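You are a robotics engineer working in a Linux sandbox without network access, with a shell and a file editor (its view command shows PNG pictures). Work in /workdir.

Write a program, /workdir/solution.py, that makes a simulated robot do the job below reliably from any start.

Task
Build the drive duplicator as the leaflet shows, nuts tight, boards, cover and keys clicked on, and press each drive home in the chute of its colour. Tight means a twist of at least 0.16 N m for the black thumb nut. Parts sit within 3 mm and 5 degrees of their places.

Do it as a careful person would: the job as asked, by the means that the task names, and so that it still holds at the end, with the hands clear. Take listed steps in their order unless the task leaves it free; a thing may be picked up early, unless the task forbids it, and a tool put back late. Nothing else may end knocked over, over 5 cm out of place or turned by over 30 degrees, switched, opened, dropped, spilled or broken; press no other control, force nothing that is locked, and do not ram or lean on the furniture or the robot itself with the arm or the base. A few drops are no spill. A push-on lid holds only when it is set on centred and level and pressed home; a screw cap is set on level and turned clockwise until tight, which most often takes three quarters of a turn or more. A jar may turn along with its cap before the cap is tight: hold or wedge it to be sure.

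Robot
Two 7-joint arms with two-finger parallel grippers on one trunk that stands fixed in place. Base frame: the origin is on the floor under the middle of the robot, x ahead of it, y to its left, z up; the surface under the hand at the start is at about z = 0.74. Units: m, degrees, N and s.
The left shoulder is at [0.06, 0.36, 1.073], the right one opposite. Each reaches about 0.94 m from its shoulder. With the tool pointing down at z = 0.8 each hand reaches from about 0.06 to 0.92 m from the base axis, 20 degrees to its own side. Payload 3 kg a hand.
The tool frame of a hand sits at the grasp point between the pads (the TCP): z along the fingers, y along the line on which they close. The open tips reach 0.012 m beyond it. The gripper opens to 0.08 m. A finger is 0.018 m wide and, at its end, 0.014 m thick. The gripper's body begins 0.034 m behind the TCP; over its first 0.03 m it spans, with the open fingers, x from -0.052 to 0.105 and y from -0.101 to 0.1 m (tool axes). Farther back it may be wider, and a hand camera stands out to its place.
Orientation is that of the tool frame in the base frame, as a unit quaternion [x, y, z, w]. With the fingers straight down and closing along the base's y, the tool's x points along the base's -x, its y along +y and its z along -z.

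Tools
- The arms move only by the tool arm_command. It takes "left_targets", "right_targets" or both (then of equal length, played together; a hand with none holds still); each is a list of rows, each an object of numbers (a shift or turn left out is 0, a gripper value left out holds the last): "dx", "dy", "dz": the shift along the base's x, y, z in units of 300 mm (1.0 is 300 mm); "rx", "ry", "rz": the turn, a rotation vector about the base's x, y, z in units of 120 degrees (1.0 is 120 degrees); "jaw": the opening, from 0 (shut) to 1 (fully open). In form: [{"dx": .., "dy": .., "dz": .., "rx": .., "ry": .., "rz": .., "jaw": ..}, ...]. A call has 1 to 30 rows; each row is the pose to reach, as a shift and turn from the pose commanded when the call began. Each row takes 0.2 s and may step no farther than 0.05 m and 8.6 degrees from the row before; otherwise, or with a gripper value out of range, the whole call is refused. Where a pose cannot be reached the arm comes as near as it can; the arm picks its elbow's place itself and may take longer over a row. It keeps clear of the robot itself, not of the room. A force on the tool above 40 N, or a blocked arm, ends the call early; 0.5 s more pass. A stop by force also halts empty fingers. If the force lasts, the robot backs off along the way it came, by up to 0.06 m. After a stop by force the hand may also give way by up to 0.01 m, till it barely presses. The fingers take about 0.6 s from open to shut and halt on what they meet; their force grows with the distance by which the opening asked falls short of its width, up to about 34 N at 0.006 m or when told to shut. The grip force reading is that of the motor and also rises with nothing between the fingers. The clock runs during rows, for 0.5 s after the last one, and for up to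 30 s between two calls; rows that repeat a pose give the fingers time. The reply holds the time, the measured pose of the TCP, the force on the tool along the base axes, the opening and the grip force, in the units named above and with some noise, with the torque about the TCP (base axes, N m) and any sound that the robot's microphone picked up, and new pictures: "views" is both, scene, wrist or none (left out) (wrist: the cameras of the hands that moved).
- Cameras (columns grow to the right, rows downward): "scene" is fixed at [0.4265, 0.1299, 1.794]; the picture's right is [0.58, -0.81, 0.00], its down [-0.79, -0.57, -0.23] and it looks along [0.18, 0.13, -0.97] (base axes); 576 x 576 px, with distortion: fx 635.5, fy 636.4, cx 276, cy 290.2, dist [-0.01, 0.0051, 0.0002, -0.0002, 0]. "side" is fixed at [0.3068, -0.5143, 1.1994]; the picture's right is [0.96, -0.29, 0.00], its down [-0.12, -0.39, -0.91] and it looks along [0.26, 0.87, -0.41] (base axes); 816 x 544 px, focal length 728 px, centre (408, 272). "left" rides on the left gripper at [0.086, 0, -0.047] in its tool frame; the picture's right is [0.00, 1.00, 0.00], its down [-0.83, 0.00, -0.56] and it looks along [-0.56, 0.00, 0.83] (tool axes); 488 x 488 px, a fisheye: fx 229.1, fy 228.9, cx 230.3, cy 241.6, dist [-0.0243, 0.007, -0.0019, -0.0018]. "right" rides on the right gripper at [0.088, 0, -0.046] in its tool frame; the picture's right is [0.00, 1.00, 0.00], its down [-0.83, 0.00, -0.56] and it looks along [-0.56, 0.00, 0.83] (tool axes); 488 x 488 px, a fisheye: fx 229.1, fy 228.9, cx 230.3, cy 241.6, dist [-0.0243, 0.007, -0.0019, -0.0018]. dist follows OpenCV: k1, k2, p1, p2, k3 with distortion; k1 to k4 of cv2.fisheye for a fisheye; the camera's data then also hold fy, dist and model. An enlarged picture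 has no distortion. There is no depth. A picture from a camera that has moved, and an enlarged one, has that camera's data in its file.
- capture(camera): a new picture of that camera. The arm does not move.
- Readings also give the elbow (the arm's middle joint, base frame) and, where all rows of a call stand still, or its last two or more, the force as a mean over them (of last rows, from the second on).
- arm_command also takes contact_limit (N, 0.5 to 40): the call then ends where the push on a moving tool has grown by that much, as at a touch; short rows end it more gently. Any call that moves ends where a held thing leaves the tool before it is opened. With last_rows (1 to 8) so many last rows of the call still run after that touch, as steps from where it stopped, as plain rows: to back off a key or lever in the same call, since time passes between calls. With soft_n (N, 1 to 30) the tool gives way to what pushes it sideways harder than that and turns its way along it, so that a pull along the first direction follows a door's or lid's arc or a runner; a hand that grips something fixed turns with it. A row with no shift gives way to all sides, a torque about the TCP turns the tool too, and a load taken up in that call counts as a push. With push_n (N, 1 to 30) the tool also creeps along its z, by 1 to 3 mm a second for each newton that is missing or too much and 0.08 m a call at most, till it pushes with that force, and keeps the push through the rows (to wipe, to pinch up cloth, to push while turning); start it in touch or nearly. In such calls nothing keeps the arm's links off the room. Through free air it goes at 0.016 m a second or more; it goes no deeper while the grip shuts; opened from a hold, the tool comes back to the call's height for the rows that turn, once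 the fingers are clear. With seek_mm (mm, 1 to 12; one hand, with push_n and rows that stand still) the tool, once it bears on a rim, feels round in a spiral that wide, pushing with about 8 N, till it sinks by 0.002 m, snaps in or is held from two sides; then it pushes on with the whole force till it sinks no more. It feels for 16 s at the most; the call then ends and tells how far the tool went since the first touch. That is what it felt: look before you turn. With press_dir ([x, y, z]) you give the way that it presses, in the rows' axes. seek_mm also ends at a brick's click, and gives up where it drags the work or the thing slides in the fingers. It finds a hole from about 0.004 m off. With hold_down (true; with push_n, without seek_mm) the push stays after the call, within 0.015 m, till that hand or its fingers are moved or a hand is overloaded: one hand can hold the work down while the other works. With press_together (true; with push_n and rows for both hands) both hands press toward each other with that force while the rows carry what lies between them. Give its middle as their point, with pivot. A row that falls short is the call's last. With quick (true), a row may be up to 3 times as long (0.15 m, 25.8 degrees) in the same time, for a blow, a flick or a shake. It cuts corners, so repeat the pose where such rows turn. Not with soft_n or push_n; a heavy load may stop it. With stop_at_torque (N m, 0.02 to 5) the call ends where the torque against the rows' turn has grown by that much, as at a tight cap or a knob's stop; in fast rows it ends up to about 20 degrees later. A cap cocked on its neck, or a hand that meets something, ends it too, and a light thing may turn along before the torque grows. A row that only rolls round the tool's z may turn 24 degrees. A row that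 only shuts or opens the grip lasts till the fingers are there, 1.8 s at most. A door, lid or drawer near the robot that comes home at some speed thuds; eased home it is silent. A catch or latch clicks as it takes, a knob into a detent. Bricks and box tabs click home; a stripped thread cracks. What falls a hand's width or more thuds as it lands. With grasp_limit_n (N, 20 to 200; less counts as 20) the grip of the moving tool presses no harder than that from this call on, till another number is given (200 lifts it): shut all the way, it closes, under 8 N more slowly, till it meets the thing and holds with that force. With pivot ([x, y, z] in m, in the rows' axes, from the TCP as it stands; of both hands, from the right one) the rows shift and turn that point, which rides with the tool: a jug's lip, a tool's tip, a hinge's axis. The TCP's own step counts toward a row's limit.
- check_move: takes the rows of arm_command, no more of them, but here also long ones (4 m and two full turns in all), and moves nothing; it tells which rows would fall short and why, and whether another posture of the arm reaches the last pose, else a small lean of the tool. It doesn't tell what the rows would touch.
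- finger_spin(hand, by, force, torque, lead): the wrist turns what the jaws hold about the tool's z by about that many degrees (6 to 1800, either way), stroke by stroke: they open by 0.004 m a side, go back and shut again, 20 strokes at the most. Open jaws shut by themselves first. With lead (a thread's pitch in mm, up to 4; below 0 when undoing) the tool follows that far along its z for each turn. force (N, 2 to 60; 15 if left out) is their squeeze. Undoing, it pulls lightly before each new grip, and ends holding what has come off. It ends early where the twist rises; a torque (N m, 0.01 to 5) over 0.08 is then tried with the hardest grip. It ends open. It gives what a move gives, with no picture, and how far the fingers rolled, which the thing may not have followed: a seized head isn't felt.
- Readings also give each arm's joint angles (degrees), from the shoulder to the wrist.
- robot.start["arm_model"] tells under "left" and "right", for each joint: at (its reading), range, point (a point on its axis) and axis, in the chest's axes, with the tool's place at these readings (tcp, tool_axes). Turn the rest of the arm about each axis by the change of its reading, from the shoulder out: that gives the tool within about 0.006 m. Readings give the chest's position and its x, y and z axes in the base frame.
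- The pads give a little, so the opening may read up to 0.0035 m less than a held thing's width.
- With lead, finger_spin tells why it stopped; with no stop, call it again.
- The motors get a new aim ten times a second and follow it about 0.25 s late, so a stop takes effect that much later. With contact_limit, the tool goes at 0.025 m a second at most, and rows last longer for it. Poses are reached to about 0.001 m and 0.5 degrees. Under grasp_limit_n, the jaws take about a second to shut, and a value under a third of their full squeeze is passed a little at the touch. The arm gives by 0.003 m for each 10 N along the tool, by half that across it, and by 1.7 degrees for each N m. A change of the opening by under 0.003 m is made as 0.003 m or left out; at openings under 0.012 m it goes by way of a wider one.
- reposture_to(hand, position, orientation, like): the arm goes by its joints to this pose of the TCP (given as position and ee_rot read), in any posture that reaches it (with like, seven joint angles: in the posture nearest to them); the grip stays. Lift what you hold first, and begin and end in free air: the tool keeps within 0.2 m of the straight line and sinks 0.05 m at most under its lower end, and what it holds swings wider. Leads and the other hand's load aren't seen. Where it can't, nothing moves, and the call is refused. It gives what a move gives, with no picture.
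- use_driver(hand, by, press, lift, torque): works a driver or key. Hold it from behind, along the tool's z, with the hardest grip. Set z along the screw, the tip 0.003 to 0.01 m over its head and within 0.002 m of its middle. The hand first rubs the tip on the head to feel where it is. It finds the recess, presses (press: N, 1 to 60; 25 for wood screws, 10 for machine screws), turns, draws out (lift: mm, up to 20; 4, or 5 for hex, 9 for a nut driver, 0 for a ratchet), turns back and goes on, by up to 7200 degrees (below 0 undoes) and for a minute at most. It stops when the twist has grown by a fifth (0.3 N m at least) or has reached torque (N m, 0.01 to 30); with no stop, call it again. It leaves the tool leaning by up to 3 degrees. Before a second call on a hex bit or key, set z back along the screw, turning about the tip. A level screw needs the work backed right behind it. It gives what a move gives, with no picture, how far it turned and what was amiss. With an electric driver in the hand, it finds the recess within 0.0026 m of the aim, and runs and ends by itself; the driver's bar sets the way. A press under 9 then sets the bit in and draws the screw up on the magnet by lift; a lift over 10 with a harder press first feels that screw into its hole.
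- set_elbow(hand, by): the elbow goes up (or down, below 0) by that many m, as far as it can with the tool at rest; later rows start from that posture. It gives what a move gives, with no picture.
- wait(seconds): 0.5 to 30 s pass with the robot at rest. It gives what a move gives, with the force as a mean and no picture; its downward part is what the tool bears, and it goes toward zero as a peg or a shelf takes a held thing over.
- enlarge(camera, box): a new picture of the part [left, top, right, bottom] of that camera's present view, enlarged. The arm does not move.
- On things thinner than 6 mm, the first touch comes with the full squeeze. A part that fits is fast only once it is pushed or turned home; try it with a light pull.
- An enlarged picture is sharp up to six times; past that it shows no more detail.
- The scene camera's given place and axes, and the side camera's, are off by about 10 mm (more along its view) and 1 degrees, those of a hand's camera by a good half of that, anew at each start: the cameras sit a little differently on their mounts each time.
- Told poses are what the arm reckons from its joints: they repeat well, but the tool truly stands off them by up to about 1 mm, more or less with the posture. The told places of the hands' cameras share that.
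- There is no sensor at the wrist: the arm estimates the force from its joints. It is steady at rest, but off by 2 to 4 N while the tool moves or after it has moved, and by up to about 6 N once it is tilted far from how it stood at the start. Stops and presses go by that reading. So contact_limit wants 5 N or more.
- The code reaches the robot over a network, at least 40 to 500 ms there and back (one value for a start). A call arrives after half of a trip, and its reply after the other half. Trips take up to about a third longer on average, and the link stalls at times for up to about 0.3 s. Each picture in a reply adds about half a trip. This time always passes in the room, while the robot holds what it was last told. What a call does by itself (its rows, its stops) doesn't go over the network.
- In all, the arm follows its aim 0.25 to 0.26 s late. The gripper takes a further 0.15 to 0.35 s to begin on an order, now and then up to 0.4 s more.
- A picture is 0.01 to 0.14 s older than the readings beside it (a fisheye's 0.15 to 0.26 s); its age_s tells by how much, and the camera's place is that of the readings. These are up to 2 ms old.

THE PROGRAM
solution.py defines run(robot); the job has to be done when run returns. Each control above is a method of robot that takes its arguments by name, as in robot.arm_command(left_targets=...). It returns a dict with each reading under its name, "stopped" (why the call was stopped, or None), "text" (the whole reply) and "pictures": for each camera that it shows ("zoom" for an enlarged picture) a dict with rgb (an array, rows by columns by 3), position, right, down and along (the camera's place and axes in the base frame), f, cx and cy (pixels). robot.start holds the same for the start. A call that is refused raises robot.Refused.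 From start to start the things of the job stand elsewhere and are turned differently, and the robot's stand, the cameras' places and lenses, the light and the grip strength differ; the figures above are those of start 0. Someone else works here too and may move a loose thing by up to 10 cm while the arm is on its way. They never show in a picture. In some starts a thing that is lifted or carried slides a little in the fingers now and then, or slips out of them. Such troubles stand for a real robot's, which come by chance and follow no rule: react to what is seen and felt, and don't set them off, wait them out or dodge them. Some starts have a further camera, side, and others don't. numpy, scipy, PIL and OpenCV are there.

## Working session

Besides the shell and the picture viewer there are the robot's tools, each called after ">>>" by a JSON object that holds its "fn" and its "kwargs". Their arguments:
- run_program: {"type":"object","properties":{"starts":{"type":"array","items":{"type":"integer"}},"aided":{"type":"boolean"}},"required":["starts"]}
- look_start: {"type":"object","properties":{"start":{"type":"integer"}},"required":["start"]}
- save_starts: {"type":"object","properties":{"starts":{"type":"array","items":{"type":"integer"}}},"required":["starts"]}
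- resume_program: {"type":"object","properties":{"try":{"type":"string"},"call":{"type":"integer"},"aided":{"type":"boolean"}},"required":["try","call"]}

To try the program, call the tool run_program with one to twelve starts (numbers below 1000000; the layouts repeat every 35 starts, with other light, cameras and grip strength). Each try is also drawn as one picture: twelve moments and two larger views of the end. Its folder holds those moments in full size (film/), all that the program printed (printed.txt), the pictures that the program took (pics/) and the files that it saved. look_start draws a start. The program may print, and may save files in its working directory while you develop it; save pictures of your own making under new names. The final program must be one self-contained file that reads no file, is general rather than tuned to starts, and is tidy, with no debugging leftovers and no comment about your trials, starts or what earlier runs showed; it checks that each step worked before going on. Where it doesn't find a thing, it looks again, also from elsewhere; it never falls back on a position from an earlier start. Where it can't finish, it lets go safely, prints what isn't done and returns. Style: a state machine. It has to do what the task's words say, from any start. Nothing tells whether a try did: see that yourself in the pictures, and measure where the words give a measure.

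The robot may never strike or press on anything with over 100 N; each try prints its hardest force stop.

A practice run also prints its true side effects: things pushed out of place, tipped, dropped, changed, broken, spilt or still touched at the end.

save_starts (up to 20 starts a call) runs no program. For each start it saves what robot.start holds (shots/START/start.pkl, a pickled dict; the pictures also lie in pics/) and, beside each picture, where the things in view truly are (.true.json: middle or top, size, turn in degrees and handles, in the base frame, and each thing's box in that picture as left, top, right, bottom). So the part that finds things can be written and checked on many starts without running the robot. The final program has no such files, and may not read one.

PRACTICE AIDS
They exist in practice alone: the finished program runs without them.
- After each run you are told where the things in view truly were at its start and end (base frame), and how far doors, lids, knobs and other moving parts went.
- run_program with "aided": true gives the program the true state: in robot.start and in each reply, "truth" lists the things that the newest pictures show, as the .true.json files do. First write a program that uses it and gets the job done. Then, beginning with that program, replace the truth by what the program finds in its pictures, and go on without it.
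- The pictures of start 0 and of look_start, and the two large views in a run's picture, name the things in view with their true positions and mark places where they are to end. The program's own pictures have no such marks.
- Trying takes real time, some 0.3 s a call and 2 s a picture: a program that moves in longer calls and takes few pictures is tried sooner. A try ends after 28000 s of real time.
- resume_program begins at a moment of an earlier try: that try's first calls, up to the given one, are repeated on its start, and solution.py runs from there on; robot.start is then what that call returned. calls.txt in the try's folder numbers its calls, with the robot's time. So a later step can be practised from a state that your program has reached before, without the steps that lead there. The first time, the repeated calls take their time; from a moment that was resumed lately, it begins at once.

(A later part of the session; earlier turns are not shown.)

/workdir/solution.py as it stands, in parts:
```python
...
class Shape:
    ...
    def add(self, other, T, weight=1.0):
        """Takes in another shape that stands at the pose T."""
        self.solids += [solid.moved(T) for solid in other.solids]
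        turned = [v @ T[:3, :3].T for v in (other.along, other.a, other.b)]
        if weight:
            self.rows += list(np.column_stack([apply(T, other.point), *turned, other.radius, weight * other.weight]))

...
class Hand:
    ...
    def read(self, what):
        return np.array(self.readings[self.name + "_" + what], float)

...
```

```bash
cd /workdir; cat src/j_job.py
```

```text
# ---------------------------------------------------------------- the job, state by state

PUSHES = (28.0, 35.0)
ON_TABLE = (6, 6, 1.0, 0.2, 0.2, 6)
MOST_SETBACKS = 10
SWING, TIGHT, FEWEST_STROKES, MOST_STROKES = 68, 0.3, 39, 60


def measure(views, shape, T, screens, reach):
    """The pose of a shape that rests within reach mm of T, and its share of edges found."""
    poses = [T @ place(yaw=yaw) for yaw in np.arange(-(reach // 3), reach // 3 + 1) * 1.5]
    poses = sweep(views, shape, poses, lattice(np.eye(3)[:2], reach, 0.8), screens, 2)
    return best_fit(views, shape, poses, (6, 6, 1.5, 2, 2, 6) if shape is DRIVE else ON_TABLE, screens=screens)


def along_sight(view, shape, T, wanted, normal=None):
    """The pose T, shifted along the line of sight to where it is nearest to the pose wanted (in the direction normal).

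    One camera tells a small part's distance only roughly. If T is far from wanted, it stays as it is."""
    middle = apply(T, shape.middle)
    sight, miss = unit(middle - view.T[:3, 3]), apply(wanted, shape.middle) - middle
    normal, leeway = (sight, 1.5 * MM) if normal is None else (normal, 5 * MM)
    shift = sight * (miss @ normal) / (sight @ normal)
    return shifted(T, shift) if np.linalg.norm(shift) < 5 * MM and np.linalg.norm(miss - shift) < leeway else T


def measure_askew(hand, views):
    """Finds how far a part that was gripped askew has lined up with the pads."""
    shape, grip, tool = hand.thing.kind.shape, hand.grip, views[0].tool
    holds = [hand.hold] + [inv(blend(grip.first, grip.T, share)) for share in np.linspace(0, 1, 13)]
    poses = sweep(views, shape, [tool @ hold for hold in holds], lattice(tool[:3, :2].T, 4, 0.8))
    hand.hold = inv(tool) @ best_fit(views, shape, poses, (2, 2, 2, 2, 2, 2))[0]


def measure_hold(hand, views, screens=()):
    """Finds how the part sits in the fingers: as before, unless it has slid. Gives its share of edges found."""
    shape, tool = hand.thing.kind.shape, views[0].tool
    pads, own = tool @ place(z=7), place(z=-7) @ hand.hold
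    sights = [(view, shape, lambda x, _: pads @ twist(x) @ own) for view in views]
    across, upright = tool[:3, :2].T, [tool[:3, 0], UP]
    fine = np.linspace(-3, 3, 1 + 2 * math.ceil(np.linalg.norm(own[:3, 3]) / 0.02))

    def fits(x, tilts, shifts, spread):
        poses = sweep(views, shape, [pads @ twist(x) @ pose(R=rot_y(tilt)) @ own for tilt in tilts], shifts, screens)
        return [adjust(sights, untwist(inv(pads) @ T @ inv(own)), spread, (1.2, 0.8, 0.5, 0.4), screens) for T in poses]

    def best(found):
        return max(found, key=lambda fitted: fitted[1] - np.abs(fitted[0]) @ (0.01, 0.03, 0.015, 0.01, 0.005, 0.01))

    x, support = best(fits(np.zeros(6), fine, lattice(across, 2.5, 0.5), (2, 1, 0.25, 1, 2, 2)))
    if support < 0.75 or abs(x[0]) > 2 or shape is DRIVE:
        loose = (2, 1, 5, 2, 10, 3)
        found = [(x, support + 0.03)] + fits(np.zeros(6), range(-24, 25, 3), lattice(upright, 7, 0.7), loose)
        for _ in range(2):
            found += fits(best(found)[0], fine, lattice(upright, 3, 0.5), loose)
        x, support = best(found)
    T = pads @ twist(x) @ own
    hand.hold = inv(tool) @ along_sight(views[0], shape, T, pads @ pose(R=twist(x)[:3, :3]) @ own)
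    return support


def turned_round(hand, views):
    """Whether a held drive faces the other way than was thought. If so, the hold and the grip are put right."""
    same, other = copy.copy(hand), copy.copy(hand)
    other.hold = hand.hold @ place(yaw=180)
    if measure_hold(other, views) < measure_hold(same, views) + 0.04:
        return False
    hand.hold = other.hold
    hand.grip = min(DRIVE_GRIPS, key=lambda grip: np.linalg.norm((grip.T - inv(other.hold)) * (1, 1, 1, 25)))
    return True


class Job:
    """The state machine. Each state is a method that gives the next one; a Trouble leads to recover."""

    def __init__(self, robot):
        self.cell = Cell(robot)
        self.plan, self.seat, self.hand, self.thing = None, None, None, None
        self.setbacks, self.trouble, self.attempts, self.faults = 0, None, 0, []

    def run(self):
        state = self.survey
        while state and self.setbacks <= MOST_SETBACKS + 3:
            try:
                state = state()
            except Exception as trouble:
                self.setbacks += 1
                self.trouble = trouble if self.setbacks <= MOST_SETBACKS + 1 else self.trouble
                state = self.recover
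        if state:
            self.let_go()
        for fault in self.faults:
            print("Not right:", fault)
        if self.open_seats():
            print("Stopped:", self.trouble)
            print("Not done:", ", ".join(seat.name for step in self.open_seats() for seat in step))

    # ---- helpers

    def open_seats(self):
        filled = [thing.seat for thing in self.cell.seated()]
        return [step for step in ([seat for seat in step if seat not in filled] for step in LEAFLET) if step]

    def home(self):
        """The pose that the part has when it is right home."""
        seat = self.cell.base.T @ self.seat.T
        return min((seat @ place(yaw=turn) for turn in self.seat.kind.turns),
                   key=lambda T: angle_between(T, self.plan.goal))

    def height(self):
        """How far the part in the hand is above the place to which it should slide freely."""
        return (self.hand.pose @ self.hand.hold - self.home())[2, 3] - self.seat.rest

    def release(self, gap):
        hand = self.hand
        hand.move(max(hand.width, hand.grip.width) + gap, rest=1)
        hand.thing = None
        hand.move(hand.aim @ place(z=-4), step=4 * MM)
        hand.lift(HOVER)

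    def look_at_load(self):
        hand = self.hand
        hand.settle()
        if hand.width < hand.grip.width - 2.5 * MM:
            raise Trouble(f"the {self.thing.kind.name} has slipped out of the fingers")
        return hand.look(apply(hand.pose @ hand.hold, self.thing.kind.shape.corners), 10 * MM)

    def look_at_base(self, assembly):
        near = apply(self.cell.base.T, assembly.point)
        return self.hand.look(near[np.linalg.norm((near - self.home()[:3, 3])[:, :2], axis=1) < 0.11], 5 * MM)

    def find_base(self, views, assembly, screens):
        """Corrects the base's pose from these pictures. Gives whether it was found."""
        base = self.cell.base
        for reach, enough, enough_in_place in ((4, 0.6, 0.6), (15, 0.48, 0.36)):
            T, support = measure(views, assembly, grounded(assembly, base.T), screens, reach)
            self.report("base", T, support)
            if support > (enough_in_place if alike(BASE, T, base.T, 2 * MM, 1) else enough):
                self.cell.move_base(T)
                self.hand.levels.append(T[2, 3])
                return True
        return False

    def mend(self, fault):
        """A part that is not right gets picked up and fitted anew, unless it is fast. Then the fault is only noted."""
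        if not (self.hand.clicks or self.thing.kind is NUT or self.thing.kind.shape is DRIVE):
            raise Trouble(fault)
        self.faults.append(fault)
        return self.accept

    # ---- states

    def survey(self):
        self.cell.survey()
        return self.choose

    def choose(self):
        """Picks the next move from the leaflet's first open step."""
        self.hand, self.thing, self.attempts = None, None, 0
        if not self.open_seats() or self.setbacks > MOST_SETBACKS:
            return self.finish
        seats = self.open_seats()[0]
        self.plan, self.seat = self.cell.plan(seats)
        if not self.plan:
            for thing in self.cell.wanted(seats):
                self.cell.things.remove(thing)
            raise Trouble(f"no way was found to fit the {seats[0].name}")
        self.hand, self.thing = self.plan.hand, self.plan.thing
        return self.sight

    def sight(self):
        """Looks at the part from just above it."""
        plan, hand, thing = self.plan, self.hand, self.thing
        shape, screens = thing.kind.shape, self.cell.screens(thing)
        self.cell.go_over(hand, shifted(plan.start @ plan.grip.first, HOVER * UP), plan.first)
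        hand.move(plan.grip.opening, rest=1)
        views = hand.look(apply(thing.T, shape.corners), 12 * MM)
        T, support = measure(views, shape, thing.T if thing.perched else grounded(shape, thing.T), screens, 12)
        self.report("sight", T, support, likeness(views, thing.kind, T))
        if support < 0.5:
            raise Trouble(f"the {thing.kind.name} is not where it was")
        if shape is not DRIVE:
            level = thing.T[2, 3] if thing.perched else np.median(hand.levels)
            T = along_sight(views[0], shape, T, shifted(T, (level - T[2, 3]) * UP), UP)
        if thing.kind.round:
            T = pose(T[:3, 3], thing.T[:3, :3])
        self.report("level", T)
        plan.start, thing.T = T @ inv(thing.T) @ plan.start, T
        return self.pick

    def pick(self):
        hand, thing, grip = self.hand, self.thing, self.plan.grip
        goal = self.plan.start @ grip.first
        if hand.descend(goal, thing.T[:3, 2]) and hand.pose[2, 3] > goal[2, 3] + 1.5 * MM:
            raise Trouble(f"the fingers met something on their way down to the {thing.kind.name}")
        hand.move(0, rest=1)
        if not max(0.5 * MM, grip.width - 4 * MM) < hand.width < grip.widest + 2 * MM:
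            raise Trouble(f"the fingers did not get hold of the {thing.kind.name}")
        hand.thing, hand.grip, hand.hold, thing.perched = thing, grip, inv(grip.T), False
        if hand.lift(HOVER):
            raise Trouble(f"the {thing.kind.name} did not come up")
        if grip.askew:
            measure_askew(hand, self.look_at_load())
            self.report("gauge", hand.pose @ hand.hold, untwist(hand.hold @ hand.grip.T))
        return self.carry

    def carry(self):
        plan = self.plan
        self.cell.go_over(self.hand, shifted(plan.goal @ inv(self.hand.hold), plan.rise * UP), plan.last)
        return self.align if self.seat else self.set_down

    def set_down(self):
        """Puts the part on a free spot, from where it can be gripped anew."""
        hand, goal = self.hand, self.plan.goal
        measure_hold(hand, self.look_at_load())
        self.report("down", hand.pose @ hand.hold, untwist(hand.hold @ hand.grip.T))
        hand.descend(shifted(goal @ inv(hand.hold), -2 * MM * UP))
        self.thing.T, self.thing.relays = goal, self.thing.relays + 1
        self.release(10 * MM)
        if self.thing.kind in LIES:
            raise Trouble(f"the {self.thing.kind.name} had fallen over")
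        return self.choose

    def align(self):
        """Brings the part over its seat, seeing both in the same pictures."""
        hand, shape, assembly = self.hand, self.thing.kind.shape, self.cell.assembly()
        if shape is DRIVE and not self.attempts and turned_round(hand, self.look_at_load()):
            raise Trouble(f"the {self.thing.kind.name} is held the wrong way round")
        for _ in range(4):
            views = self.look_at_load() + self.look_at_base(assembly)
            own = measure_hold(hand, views, [(assembly, self.cell.base.T, 0)])
            held = views[0].tool @ hand.hold
            found = self.find_base(views, assembly, [(shape, held, MM)])
            self.report("align", held, own, self.support, untwist(hand.hold @ hand.grip.T))
            if own < 0.3:
                raise Trouble(f"the {self.thing.kind.name} does not sit right in the fingers")
            if not found:
                raise Trouble("the base is not where it was")
            over = shifted(self.home(), (self.seat.entry + 5 * MM) * UP)
            if hand.descend(over @ inv(hand.hold)):
                hand.lift(8 * MM)
            elif np.linalg.norm((over - held)[:3, 3] * (1, 1, 0.05)) < 2 * MM and angle_between(over, held) < 2:
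                break
        return self.insert

    def insert(self):
        """Lowers the part into its seat. If it comes to bear too high, it is aligned anew, then felt into place."""
        hand, seat = self.hand, self.seat
        hand.clicks, self.attempts = 0, self.attempts + 1
        hand.descend(shifted(self.home() @ inv(hand.hold), (seat.rest - 2 * MM) * UP))
        hand.settle()
        self.report("touch", hand.pose @ hand.hold, self.height() / MM)
        leeway = 8 * MM if seat.kind.shape is DRIVE else 2.5 * MM
        if self.height() > leeway and self.attempts > (seat.kind is COVER):
            hand.feel()
            self.report("seek", hand.pose @ hand.hold, self.height() / MM)
        if self.height() < leeway:
            return self.tighten if seat.kind is NUT else self.seat_part
        hand.lift(max(5 * MM, seat.entry - seat.rest + 8 * MM - self.height()))
        if self.attempts > 2:
            raise Trouble(f"the {seat.name} did not go into its place")
        return self.align

    def seat_part(self):
        """Clicks the part on if the fingers hold it near its middle, and lets go."""
        hand, kind = self.hand, self.thing.kind
        if kind.presses and kind.shape is not DRIVE and abs(hand.grip.T[0, 3]) < 0.04:
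            hand.push(PUSHES[0])
            self.report("push", hand.pose @ hand.hold, self.height() / MM)
        self.thing.T, self.thing.perched = self.home(), True
        self.release(RELEASE + MM)
        return self.press if kind.presses and not hand.clicks else self.inspect

    def press(self):
        """Presses on the part's middle with the fingertips until it clicks."""
        thing = self.thing
        ways = self.cell.approaches(thing, shifted(thing.T, self.seat.rest * UP), 20 * MM, grips=thing.kind.presses)
        plan = cheapest(thing, ways, ways)
        if not plan:
            raise Trouble(f"no way was found to press the {self.seat.name} home")
        hand, goal = plan.hand, plan.goal @ plan.grip.T
        self.cell.go_over(hand, shifted(goal, 20 * MM * UP), plan.last)
        self.hand, hand.clicks = hand, 0
        hand.move(plan.grip.width, rest=1)
        for force in PUSHES:
            if not hand.clicks:
                hand.descend(shifted(goal, -8 * MM * UP))
                hand.settle()
                self.report("tips", thing.T, (hand.pose - goal)[2, 3] / MM)
                if hand.pose[2, 3] > goal[2, 3] + 2.5 * MM and thing.kind.shape is not DRIVE:
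                    hand.feel()
                hand.push(force)
                self.report("press", thing.T, (hand.pose - goal)[2, 3] / MM)
                hand.move(shifted(goal, 8 * MM * UP))
        hand.lift(HOVER)
        hand.move(OPEN / 2)
        return self.inspect if hand.clicks else self.mend(f"the {self.seat.name} did not click home")

    def tighten(self):
        """Runs the nut down in strokes that keep the fingers off the chutes, until the twist ends most of them.

        The strokes differ a little, so that the fingers meet the nut's ribs in different ways."""
        hand, tight = self.hand, []
        end, loose = shifted(hand.aim @ place(yaw=SWING / 2), -5 * MM * UP), hand.grip.width + 5 * MM
        hand.move(shifted(end, 5 * MM * UP), loose, turn=10)
        hand.thing, self.thing.T = None, self.home()
        while len(tight) < FEWEST_STROKES or sum(tight[-5:]) < 4:
            if len(tight) == MOST_STROKES:
                self.faults.append(f"the {self.seat.name} did not come tight")
                break
            tight.append(hand.twist(end, SWING - 7 * (len(tight) % 3), loose, TIGHT))
            self.spin(tight, end)
        hand.move(end @ place(yaw=-SWING / 2), turn=17)
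        hand.lift(HOVER)
        return self.inspect

    def inspect(self):
        """Sees whether the part sits in its place, if need be from other sides too."""
        cell, thing, hand = self.cell, self.thing, self.hand
        shape, rest = thing.kind.shape, cell.assembly()
        tilt = 0.2 if shape is DRIVE else 2
        for attempt in range(3):
            hand.settle()
            views = hand.look(apply(thing.T, shape.corners), 12 * MM) + self.look_at_base(rest)
            self.find_base(views, rest, [(shape, thing.T, MM)])
            T, support = fit(views, shape, self.home(), (3, 3, 3, tilt, tilt, 3), screens=[(rest, cell.base.T, 0)])
            self.report("inspect", T, support, untwist(inv(self.home()) @ T))
            if support > 0.5 and alike(thing.kind, T, self.home(), 2.8 * MM, 4.5):
                return self.accept
            postures = cell.viewpoints(hand, apply(thing.T, shape.high * UP), 0.2, -15, 0)
            if postures and attempt < 2:
                cell.travel(hand, postures[attempt * len(postures) // 2])
        return self.mend(f"the {self.seat.name} does not sit in its place")

    def accept(self):
        self.thing.T, self.thing.seat, self.setbacks = self.home(), self.seat, 0
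        return self.choose

    def recover(self):
        """Gets the hands clear, looks at the table anew, and puts down what is held."""
        cell = self.cell
        if not cell.surveyed:
            return self.survey
        if self.hand:
            cell.mishaps.append(self.hand.pose)
        for hand in cell.hands:
            hand.settle()
            hand.aim = hand.pose
            if hand.thing and hand.width < hand.grip.width - 2.5 * MM:
                hand.thing = None
            if hand.pose[2, 3] < TABLE + 0.25:
                if not hand.thing and hand.jaw < hand.width - MM:
                    hand.move(hand.width + 6 * MM, rest=1)
                hand.lift(HOVER)
        thing = self.thing
        if thing in cell.loose() and not (thing.perched and cell.examine(thing)):
            cell.things.remove(thing)
        cell.refresh((self.hand.pose if self.hand else cell.base.T)[:2, 3])
        return self.put_aside if self.hand and self.hand.thing else self.choose

    def put_aside(self):
        hand, thing = self.hand, self.thing
        for places in self.cell.free_places(thing):
            way = Approach(hand, [hand.grip], places, self.cell.obstacles(thing), 20 * MM, False, [])
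            self.plan, self.seat = cheapest(thing, [way], [way]), None
            if self.plan:
                return self.carry
        raise Trouble(f"no room was found to put the {thing.kind.name} down")

    def let_go(self):
        """The last resort: sets down what is held right where the hand is, and draws the hands up."""
        for hand in self.cell.hands:
            with contextlib.suppress(Trouble):
                if hand.thing:
                    hand.lift(TABLE - (hand.pose @ hand.hold)[2, 3], contact_limit=TOUCH)
                hand.move(hand.width + 8 * MM, rest=1)
                hand.lift(max(0, TABLE + 0.25 - hand.pose[2, 3]))

    def finish(self):
        for hand in self.cell.hands:
            self.cell.park(hand)


def run(robot):
    Job(robot).run()
```

```bash
cd /workdir; cat src/i_cell.py
```

```text
# ---------------------------------------------------------------- the table, and the hands' ways over it

TALLEST = 0.16
PARKS = {"left": (0.25, 0.38, 1.22), "right": (0.25, -0.48, 1.18)}
STATIONS = {"left": ((0.45, 0.36), (0.62, 0.2), (0.78, 0.38)), "right": ((0.45, -0.05), (0.76, 0.1), (0.74, -0.16))}
CORNERS = np.array([(0.22, -0.4), (1.05, 0.7)])
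SEATS = [seat for step in LEAFLET for seat in step]
HOVER = 55 * MM
NEAR_EDGE, REACH = 0.335, 0.925
RELAY_COST, ASIDE_COST, MOST_RELAYS = 7, 25, 3
RACK = Solid(rectangle(-63, 63, -26, 26), -4, 27)


class Station:
    """Pictures taken from one place above the table: enlarged ones, and whole ones from a little way apart."""

    def __init__(self, hand, steps):
        hand.settle()
        self.hand, self.wholes = hand, [hand.capture()]
        below = self.wholes[0].project(self.wholes[0].T[:3, 3] - UP)
        self.zooms = [hand.enlarge(below + (x, y), 57) for x in (-100, 0, 100) for y in (-100, 0, 100)]
        start = hand.aim
        for step in steps:
            hand.move(shifted(start, step))
            hand.settle()
            self.wholes.append(hand.capture())


class Cell:
    """What is known of the table. Until it has been surveyed, the hands stay high and away from the wall."""

    def __init__(self, robot):
        readings = dict(robot.start)
        self.hands = [Hand(robot, name, readings) for name in HANDS]
        self.base, self.things, self.mishaps, self.refreshes = None, [], [], 0
        self.clutter, self.wall, self.slack, self.surveyed = NO_POINTS, 0.545, 0.0, False

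    def seated(self):
        return [thing for thing in self.things if thing.seat]

    def loose(self):
        return [thing for thing in self.things if not thing.seat and all(hand.thing is not thing for hand in self.hands)]

    def wanted(self, seats):
        return [thing for thing in self.loose() if any(thing.kind.part is seat.kind for seat in seats)]

    def assembly(self):
        """The base with all that is seated on it, as one shape. Edges that are faint or can shift don't count."""
        shape, faint = Shape(), [CLAMP, NUT] + [CONNECTOR] * any(thing.kind.shape is CHUTE for thing in self.seated())
        shape.add(BASE.shape, np.eye(4))
        for thing in self.seated():
            shape.add(thing.kind.shape, inv(self.base.T) @ thing.T, 0.4 * (thing.kind not in faint))
        return shape.done()

    def move_base(self, T):
        for thing in self.seated():
            thing.T = T @ inv(self.base.T) @ thing.T
        self.base.T = T

    def obstacles(self, without=None):
        if not self.surveyed:
            return Obstacles(NO_POINTS, TABLE + TALLEST, self.wall)
        skins = [apply(thing.T, thing.kind.shape.skin) for thing in self.things + [self.base] if thing is not without]
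        return Obstacles(np.vstack(skins + [self.clutter]), TABLE, self.wall, self.slack)

    def screens(self, thing):
        """The things near this one, which may hide some of it."""
        return [(other.kind.shape, other.T, 0.5 * MM) for other in self.things
                if other is not thing and np.linalg.norm(other.T[:3, 3] - thing.T[:3, 3]) < 0.2]

    # ---- ways

    def travel(self, hand, q):
        """Takes a hand to the posture q, with the other one out of its way."""
        for other in self.hands:
            if other is not hand:
                self.park(other)
        self.follow(hand, q)

    def go_over(self, hand, T, q):
        """Takes a hand to the pose T, in a posture like q, or to as far above it as there is ample room."""
        poses = [shifted(T, rise * MM * UP) for rise in range(0, 70, 10)]
        postures, ends = hand.arm.solve(poses, q)
        obstacles = self.obstacles(hand.thing)
        rooms = [min(AMPLE_ROOM, obstacles.hand(above, hand.width, hand.load)) for above in poses]
        self.travel(hand, postures[np.argmax(np.where(ends > 2, rooms, -1))])

    def park(self, hand):
        spot = pose(PARKS[hand.name], DOWN)
        if np.linalg.norm(hand.pose[:3, 3] - spot[:3, 3]) > 0.03:
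            self.follow(hand, hand.arm.solve(spot)[0][0])

    def follow(self, hand, q):
        postures = route(hand.arm, hand.posture, q, self.obstacles(hand.thing), hand.width, hand.load)
        if not postures:
            raise Trouble(f"no clear way was found for the {hand.name} arm")
        for posture in postures:
            stopped = hand.swing(posture)
            if stopped:
                raise Trouble(f"the {hand.name} arm stopped on its way: {stopped}")

    def viewpoints(self, hand, target, distance, pitch, tilt):
        """Postures, the easiest first, in which the camera is that far from target and tilt degrees off its upright."""
        yaws = np.arange(-180, 180, 20)
        poses = [pose(target + distance * rot_z(yaw) @ rot_y(-tilt) @ UP - R @ hand.mount[:3, 3], R)
                 for yaw, R in ((yaw, tool_down(yaw, pitch)) for yaw in yaws)]
        postures, ends = hand.arm.solve(poses)
        obstacles = self.obstacles(hand.thing)
        cost = np.abs(postures[:, 4]) - np.minimum(ends, 40)
        return [postures[i] for i in np.argsort(cost) if ends[i] > 12 and abs(postures[i, 4]) < 70
                and way_room(hand.arm, [postures[i]] * 2, obstacles, OPEN, None) > 15 * MM]

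    # ---- looking over the table

    def overview(self, spots, steps=()):
        """Stations above these spots (hand, place), as far as they can be reached."""
        stations = []
        for hand, spot in spots:
            postures = self.viewpoints(hand, np.r_[spot, TABLE], 0.4, -20, 0)
            if postures:
                self.travel(hand, postures[0])
                if hand.width < 0.9 * OPEN and not hand.thing:
                    hand.move(OPEN)
                stations.append(Station(hand, [np.multiply(step, (1, hand.arm.side, 1)) for step in steps]))
        return stations

    def all_spots(self):
        return [(hand, spot) for hand in self.hands for spot in STATIONS[hand.name]]

    def orbit(self, hand):
        """Sets of pictures of the base from all round it."""
        sets, target = [], apply(self.base.T, BASE.shape.middle)
        rounds = [sorted(self.viewpoints(hand, target, 0.31, pitch, tilt), key=lambda q: q[6])
                  for pitch, tilt in ((-20, 0), (5, 25))]
        postures = [found[i] for found in rounds if found for i in {0, len(found) // 2, len(found) - 1}]
        for q in sorted(postures, key=lambda q: q[6]):
            self.travel(hand, q)
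            hand.settle()
            sets.append(hand.look(apply(self.base.T, BASE.shape.corners), 15 * MM, 150))
        return sets

    def tune(self, hand, stations):
        """Learns the mount and the colours of a hand's camera from the base, and corrects its pictures."""
        sets, own = self.orbit(hand), [station for station in stations if station.hand is hand]
        fix, T, support = calibrate(sets, [station.wholes[0] for station in own], self.base.T)
        if support < 0.5:
            raise Trouble(f"the {hand.name} camera did not make out the base")
        hand.fix, self.base.T = fix, T
        views = sum((station.wholes + station.zooms for station in own), [])
        for view in sum(sets, views):
            view.T = view.told @ fix
        plate = [colours(view, BASE, paint, T) for view in sum(sets, []) for paint in BASE.paints]
        hand.grey = hand.grey + np.median(np.vstack([tones for tones in plate if tones is not None] or [[0, 0, 0]]), 0)
        for view in views:
            view.grey = hand.grey

    def missing(self):
        kinds = [seat.kind for seat in SEATS]
        for thing in self.things:
            kinds.remove(thing.kind.part)
        return kinds

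    def gather(self, stations, spot=None):
        """Seeks the missing parts in these stations' pictures.

        Parts that were lost near spot may have fallen over, or onto something else, and get a close look."""
        sets, wanted, sightings, known = [station.zooms for station in stations], self.missing(), [], len(self.things)
        kinds = list(dict.fromkeys(wanted)) + [lie for lie in LIES if lie.part in wanted and spot is not None]
        for shape in dict.fromkeys(kind.shape for kind in kinds):
            for score, kind, T in search(sets, [kind for kind in kinds if kind.shape is shape], *CORNERS):
                if min(np.linalg.norm((hand.arm.shoulder - T[:3, 3])[:2]) for hand in self.hands) < REACH:
                    sightings.append((score - (0 if spot is None else np.linalg.norm(T[:2, 3] - spot)), kind, T))
        for perched in (False,) if spot is None else (False, True) * 2:
            shapes = [part.shape for part in self.missing()]
            taken = [thing for thing in self.things + [self.base] if not perched or thing.kind.part.shape in shapes]
            for thing in choose(sightings, self.missing(), taken):
                sightings = [(score, kind, T) for score, kind, T in sightings
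                             if kind.part is not thing.kind.part or np.linalg.norm((T - thing.T)[:2, 3]) > 0.01]
                if spot is None or thing.kind.shape is DRIVE or self.examine(thing):
                    self.things.append(thing)
        for drive in [thing for thing in self.things[known:] if thing.kind.shape is DRIVE]:
            self.face(drive, [station.wholes[0] for station in stations])

    def close_looks(self, thing):
        """Sets of pictures of a thing from close by and from several sides, if a free hand gets there."""
        corners, sets = apply(thing.T, thing.kind.shape.corners), []
        distance = 0.22 + np.ptp(corners, axis=0).max() / 3
        ways = [(hand, self.viewpoints(hand, corners.mean(0), distance, 0, 30)) for hand in self.hands if not hand.thing]
        hand, postures = max(ways, key=lambda found: len(found[1]))
        for q in sorted(postures, key=lambda q: q[6])[::max(1, (len(postures) - 1) // 2)][:3]:
            self.travel(hand, q)
            hand.move(OPEN)
            hand.settle()
            sets.append(hand.look(corners, 25 * MM))
        return sets

    def face(self, drive, views):
        """Turns a drive's pose round if its label is on the other side. Where the pictures leave doubt, it takes more."""
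        others = [thing for thing in self.things if thing is not drive]
        if abs(label_lead(views, drive, others)) < 0.25:
            views = sum(self.close_looks(drive), views)
        if label_lead(views, drive, others) < 0:
            drive.T = drive.T @ place(yaw=180)

    def examine(self, thing):
        """Looks at a part closely, to tell how it lies. Gives whether it is there."""
        part, sets = thing.kind.part, self.close_looks(thing)
        if len(sets) < 2:
            return True
        forms = [(*locate(sets, kind, thing.T[:2, 3]), kind) for kind in [part] + LIES if kind.part is part]
        score, T, thing.kind = max(forms, key=lambda found: found[0])
        twins = [other for other in self.things if other is not thing and other.kind.part.shape is part.shape]
        if score < 0.42 or any(overlap(thing.kind, T, other.kind, other.T) for other in twins):
            return False
        thing.T, thing.perched = T, not alike(BASE, T, grounded(part.shape, T), 2.5 * MM, 3)
        return True

    def survey(self):
        """Finds the base, the parts, the wall and whatever else stands on the table."""
        stations = self.overview(self.all_spots(), [(0, -0.045, 0), (-0.045, 0, 0)])
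        bases = choose(search([station.zooms for station in stations], [BASE], *CORNERS, 1), [BASE])
        if not bases:
            raise Trouble("the base was not found")
        self.base, self.things = bases[0], []
        for hand in self.hands[::-1]:
            self.tune(hand, stations)
        self.gather(stations)
        clouds = [stereo(station.wholes, self.things + [self.base]) for station in stations]
        racks = [apply(thing.T, RACK.skin()) for thing in self.things if thing.kind.shape is DRIVE]
        self.clutter = np.vstack([columns(clouds, self.things + [self.base])] + racks)
        edge = left_edge([view for station in stations for view in station.wholes])
        self.wall, self.surveyed = edge + 0.028 if edge else self.wall, True

    def confirm(self, stations):
        """Finds the base anew in these stations' pictures, and forgets the loose things that have left their places."""
        sets = [station.zooms for station in stations]

        def covered(thing):
            return any(np.linalg.norm((views[0].T - thing.T)[:2, 3]) < 0.22 for views in sets)

        if covered(self.base):
            whole = Kind(BASE.name, self.assembly(), 7, BASE.paints)
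            poses = [self.base.T] + [T @ place(yaw=half) for views in sets for half in HALF for T in
                                     candidates(views, BASE, TABLE, self.base.T[:2, 3] - 0.13, self.base.T[:2, 3] + 0.13, 1)]
            score, T = max((appraise(sets, whole, T) for T in poses if angle_between(T, self.base.T) < 100),
                           key=lambda found: found[0])
            if score > 0.3:
                self.move_base(T)
        for thing in [thing for thing in self.loose() if covered(thing) and not thing.perched]:
            score, thing.T = appraise(sets, thing.kind, thing.T)
            if score < 0.35:
                self.things.remove(thing)

    def refresh(self, spot):
        """Looks again round this spot, and over the whole table if something is missing; each time from new places."""
        self.refreshes += 1
        hand, stations = self.hands[0 if spot[1] > 0.1 else 1], []
        near, aside = np.clip(spot, (0.42, -0.2), (0.8, self.wall - 0.2)), rot_z(137 * self.refreshes)[:2, 0] * 0.04
        for spots in ([(hand, near), (hand, near - (0.09, 0.06 * hand.arm.side))], self.all_spots()):
            stations += self.overview([(hand, aside + at) for hand, at in spots])
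            self.confirm(stations)
            self.gather(stations, spot)
            if not self.missing():
                break

    # ---- choosing a grip

    def approaches(self, thing, T, rise, picking=False, grips=None, turns=None):
        """Each hand's ways to a thing, were it at the pose T."""
        obstacles = self.obstacles(thing)
        if picking:
            points = np.vstack([obstacles.points, apply(T, thing.kind.shape.skin)])
            obstacles = Obstacles(points, TABLE, self.wall, self.slack)
        places = [T @ place(yaw=turn) for turn in turns or thing.kind.turns]
        return [Approach(hand, grips or thing.kind.grips, places, obstacles, rise, picking, self.mishaps)
                for hand in self.hands]

    def free_places(self, thing):
        """For each of a few spots with room for this thing and the fingers, the poses in which it could lie there.

        Low parts go where both hands reach. A drive goes near the robot, as far from all else as can be."""
        radius = np.linalg.norm(thing.kind.shape.corners[:, :2], axis=1).max()
        grid = np.stack(np.meshgrid(np.arange(NEAR_EDGE + radius, 0.78, 0.02), np.arange(-0.4, self.wall - 0.12, 0.02)),
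                        -1).reshape(-1, 2)
        room = cKDTree(self.obstacles(thing).points[:, :2]).query(grid)[0] - radius
        near, enough = ((0.35, -0.1), 0.11) if thing.kind.shape is DRIVE else ((0.5, 0.12), 0.045)
        order = np.argsort(np.linalg.norm(grid - near, axis=1) - 8 * np.minimum(room, enough))
        spots = []
        for i in order[room[order] > 5 * MM]:
            if len(spots) < 6 and all(np.linalg.norm(grid[i] - spot) > 0.07 for spot in spots):
                spots.append(grid[i])
        yaws = {1: range(0, 360, 45), 2: range(0, 180, 30)}.get(1 if thing.kind in LIES else len(thing.kind.turns), [0])
        return [[pose((*spot, TABLE), rot_z(yaw)) for yaw in yaws] for spot in spots]

    def relay(self, thing, picks, puts, bar):
        """The first of two moves, together cheaper than bar, that take a thing to its seat by way of a free spot."""
        best = None
        if not cheapest(thing, picks, picks, bar) or not cheapest(thing, puts, puts, bar):
            return None
        for places in self.free_places(thing):
            for T in places:
                second = cheapest(thing, self.approaches(thing, T, HOVER, True), puts, bar - RELAY_COST)
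                first = second and cheapest(thing, picks, self.approaches(thing, T, 20 * MM),
                                            bar - RELAY_COST - second.cost)
                if first:
                    best, bar = first, RELAY_COST + first.cost + second.cost
            if best:
                best.cost = bar
                break
        return best

    def seatings(self, thing, seat):
        """Each hand's ways to set a thing into a seat. A nut is turned with the hand upright, from a fixed start."""
        puts = self.approaches(thing, shifted(self.base.T @ seat.T, seat.rest * UP), seat.entry - seat.rest + 10 * MM,
                               turns=HALF if seat.kind is NUT else None)
        for put in puts:
            put.costs[[grip.askew and seat.kind.shape is not DRIVE for grip in put.grips]] = np.inf
            put.costs[1:] += np.inf if seat.kind is NUT else 0
        return puts

    def fitting(self, seats):
        """The best next move toward filling one of these seats: its cost, its plan, and the seat if it ends there."""
        best, pairs = (np.inf, None, None), []
        for seat in seats:
            for thing in self.loose():
                if thing.kind is seat.kind:
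                    pairs.append((thing, self.approaches(thing, thing.T, HOVER, True), self.seatings(thing, seat)))
                    plan = cheapest(*pairs[-1], best[0])
                    best = (plan.cost, plan, seat) if plan else best
        for thing, picks, puts in pairs:
            plan = best[0] > RELAY_COST + 2 and thing.relays < MOST_RELAYS and self.relay(thing, picks, puts, best[0])
            best = (plan.cost, plan, None) if plan else best
        for thing in self.wanted(seats):
            plan = not best[1] and thing.kind in LIES and (self.aside(thing, thing.kind.righted) or self.aside(thing))
            best = (plan.cost, plan, None) if plan else best
        return best

    def aside(self, thing, tilt=np.eye(4)):
        """The plan that takes a thing to a free spot and sets it down with this tilt, or None."""
        picks = self.approaches(thing, thing.T, HOVER, True)
        for places in self.free_places(thing):
            puts = [Approach(hand, thing.kind.grips, [T @ tilt for T in places], self.obstacles(thing), 20 * MM, False, [])
                    for hand in self.hands]
            plan = cheapest(thing, picks, puts)
            if plan:
                return plan
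        return None

    def plan(self, seats):
        """The next move and the seat in which it ends, if any.

        Things that block the way are set aside first. Where room is too short even so, the margins are cut."""
        cost, plan, seat = self.fitting(seats)
        wanted = self.wanted(seats)
        others = [thing for thing in self.loose() if thing not in wanted and thing.relays < MOST_RELAYS]
        drives = [thing for thing in others if thing.kind.shape is DRIVE]
        near = [thing for thing in others if not plan and thing not in drives
                and any(np.linalg.norm((thing.T - part.T)[:2, 3]) < 0.1 for part in wanted)]
        if wanted and cost > ASIDE_COST:
            for blockers in [[thing] for thing in drives] + [drives] * (len(drives) > 1) + [[thing] for thing in near]:
                trial = copy.copy(self)
                trial.things = [thing for thing in self.things if thing not in blockers]
                if trial.fitting(seats)[0] < cost - ASIDE_COST:
                    plans = [found for found in map(self.aside, blockers) if found]
                    if plans:
                        return min(plans, key=lambda found: found.cost), None
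        if wanted and not plan and not self.slack:
            trial = copy.copy(self)
            trial.slack = SLACK
            return trial.plan(seats)
        return plan, seat
```

```bash
cd /workdir; cp -r src src_031; sed -n '1p;248p' src/c_parts.py; sed -n '149p;180p' src/h_find.py; sed -n '42p;188p;198p;244p;342p' src/i_cell.py; cat dev/sub.py; cat /tmp/f0 /tmp/f1 | cut -c1-200
python3 - <<'E'
import re,glob,ast
s=open('/workdir/solution.py').read()
t=ast.parse(s)
names=set()
for n in ast.walk(t):
    if isinstance(n,(ast.FunctionDef,ast.ClassDef)): names.add(n.name)
    if isinstance(n,ast.Name) and isinstance(n.ctx,ast.Store): names.add(n.id)
    if isinstance(n,ast.Attribute) and isinstance(n.ctx,ast.Store): names.add(n.attr)
    if isinstance(n,ast.arg): names.add(n.arg)
    if isinstance(n,ast.alias): names.add((n.asname or n.name))
for n in sorted(names):
    if len(re.findall(r'\b'+re.escape(n)+r'\b',s))<2: print('unused',n)
# per-function unused locals
for f in ast.walk(t):
    if isinstance(f,ast.FunctionDef):
        st={n.id for n in ast.walk(f) if isinstance(n,ast.Name) and isinstance(n.ctx,ast.Store)}|{a.arg for a in f.args.args}
        ld={n.id for n in ast.walk(f) if isinstance(n,ast.Name) and isinstance(n.ctx,ast.Load)}
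        u=st-ld-{'_','self'}
        if u: print(f.name,u)
# attributes stored never loaded
st={n.attr for n in ast.walk(t) if isinstance(n,ast.Attribute) and isinstance(n.ctx,ast.Store)}
ld={n.attr for n in ast.walk(t) if isinstance(n,ast.Attribute) and isinstance(n.ctx,ast.Load)}
print(st-ld)
E
```

```text
# ---------------------------------------------------------------- the parts of the kit (mm, from the middle of the foot)
DRIVE_GRIPS = (grips([(0, 0, 126, 0), (0, 0, 132, 2), (-25, 0, 126, 5), (25, 0, 126, 5)], 0, 26, pitches=range(-60, 61, 10))
        ends = np.vstack([view.on_plane(view.size * np.array([(0, 0), (0, 1), (1, 0), (1, 1)]), TABLE) for view in views])
        for T in sweep(views, shape, [T @ tilt for T in starts for tilt in tilts], lattice(np.eye(3)[:2], 4, 1), count=4):
        return [thing for thing in self.things if not thing.seat and all(hand.thing is not thing for hand in self.hands)]
        ways = [(hand, self.viewpoints(hand, corners.mean(0), distance, 0, 30)) for hand in self.hands if not hand.thing]
        """Turns a drive's pose round if its label is on the other side. Where the pictures leave doubt, it takes more."""
                                     candidates(views, BASE, TABLE, self.base.T[:2, 3] - 0.13, self.base.T[:2, 3] + 0.13, 1)]
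            puts = [Approach(hand, thing.kind.grips, [T @ tilt for T in places], self.obstacles(thing), 20 * MM, False, [])
def sub(f,a,b):
    f='/workdir/src/'+f+'.py'; s=open(f).read(); assert s.count(a)==1,(f,a,s.count(a)); open(f,'w').write(s.replace(a,b))
def between(f,a,b,new):
    f='/workdir/src/'+f+'.py'; s=open(f).read(); assert s.count(a)==1,(f,a,s.count(a)); i=s.index(a); j=s.index(b,i); open(f,'w').write(s[:i]+new+s[j:])
0 base [0.64 0.28] -87 wall 0.70 * ~connector_board:17 ~teal_drive:0 ~thumb_nut:25/7 ~switch_board:17 cover:8
stereo {'cost'}
set()
```

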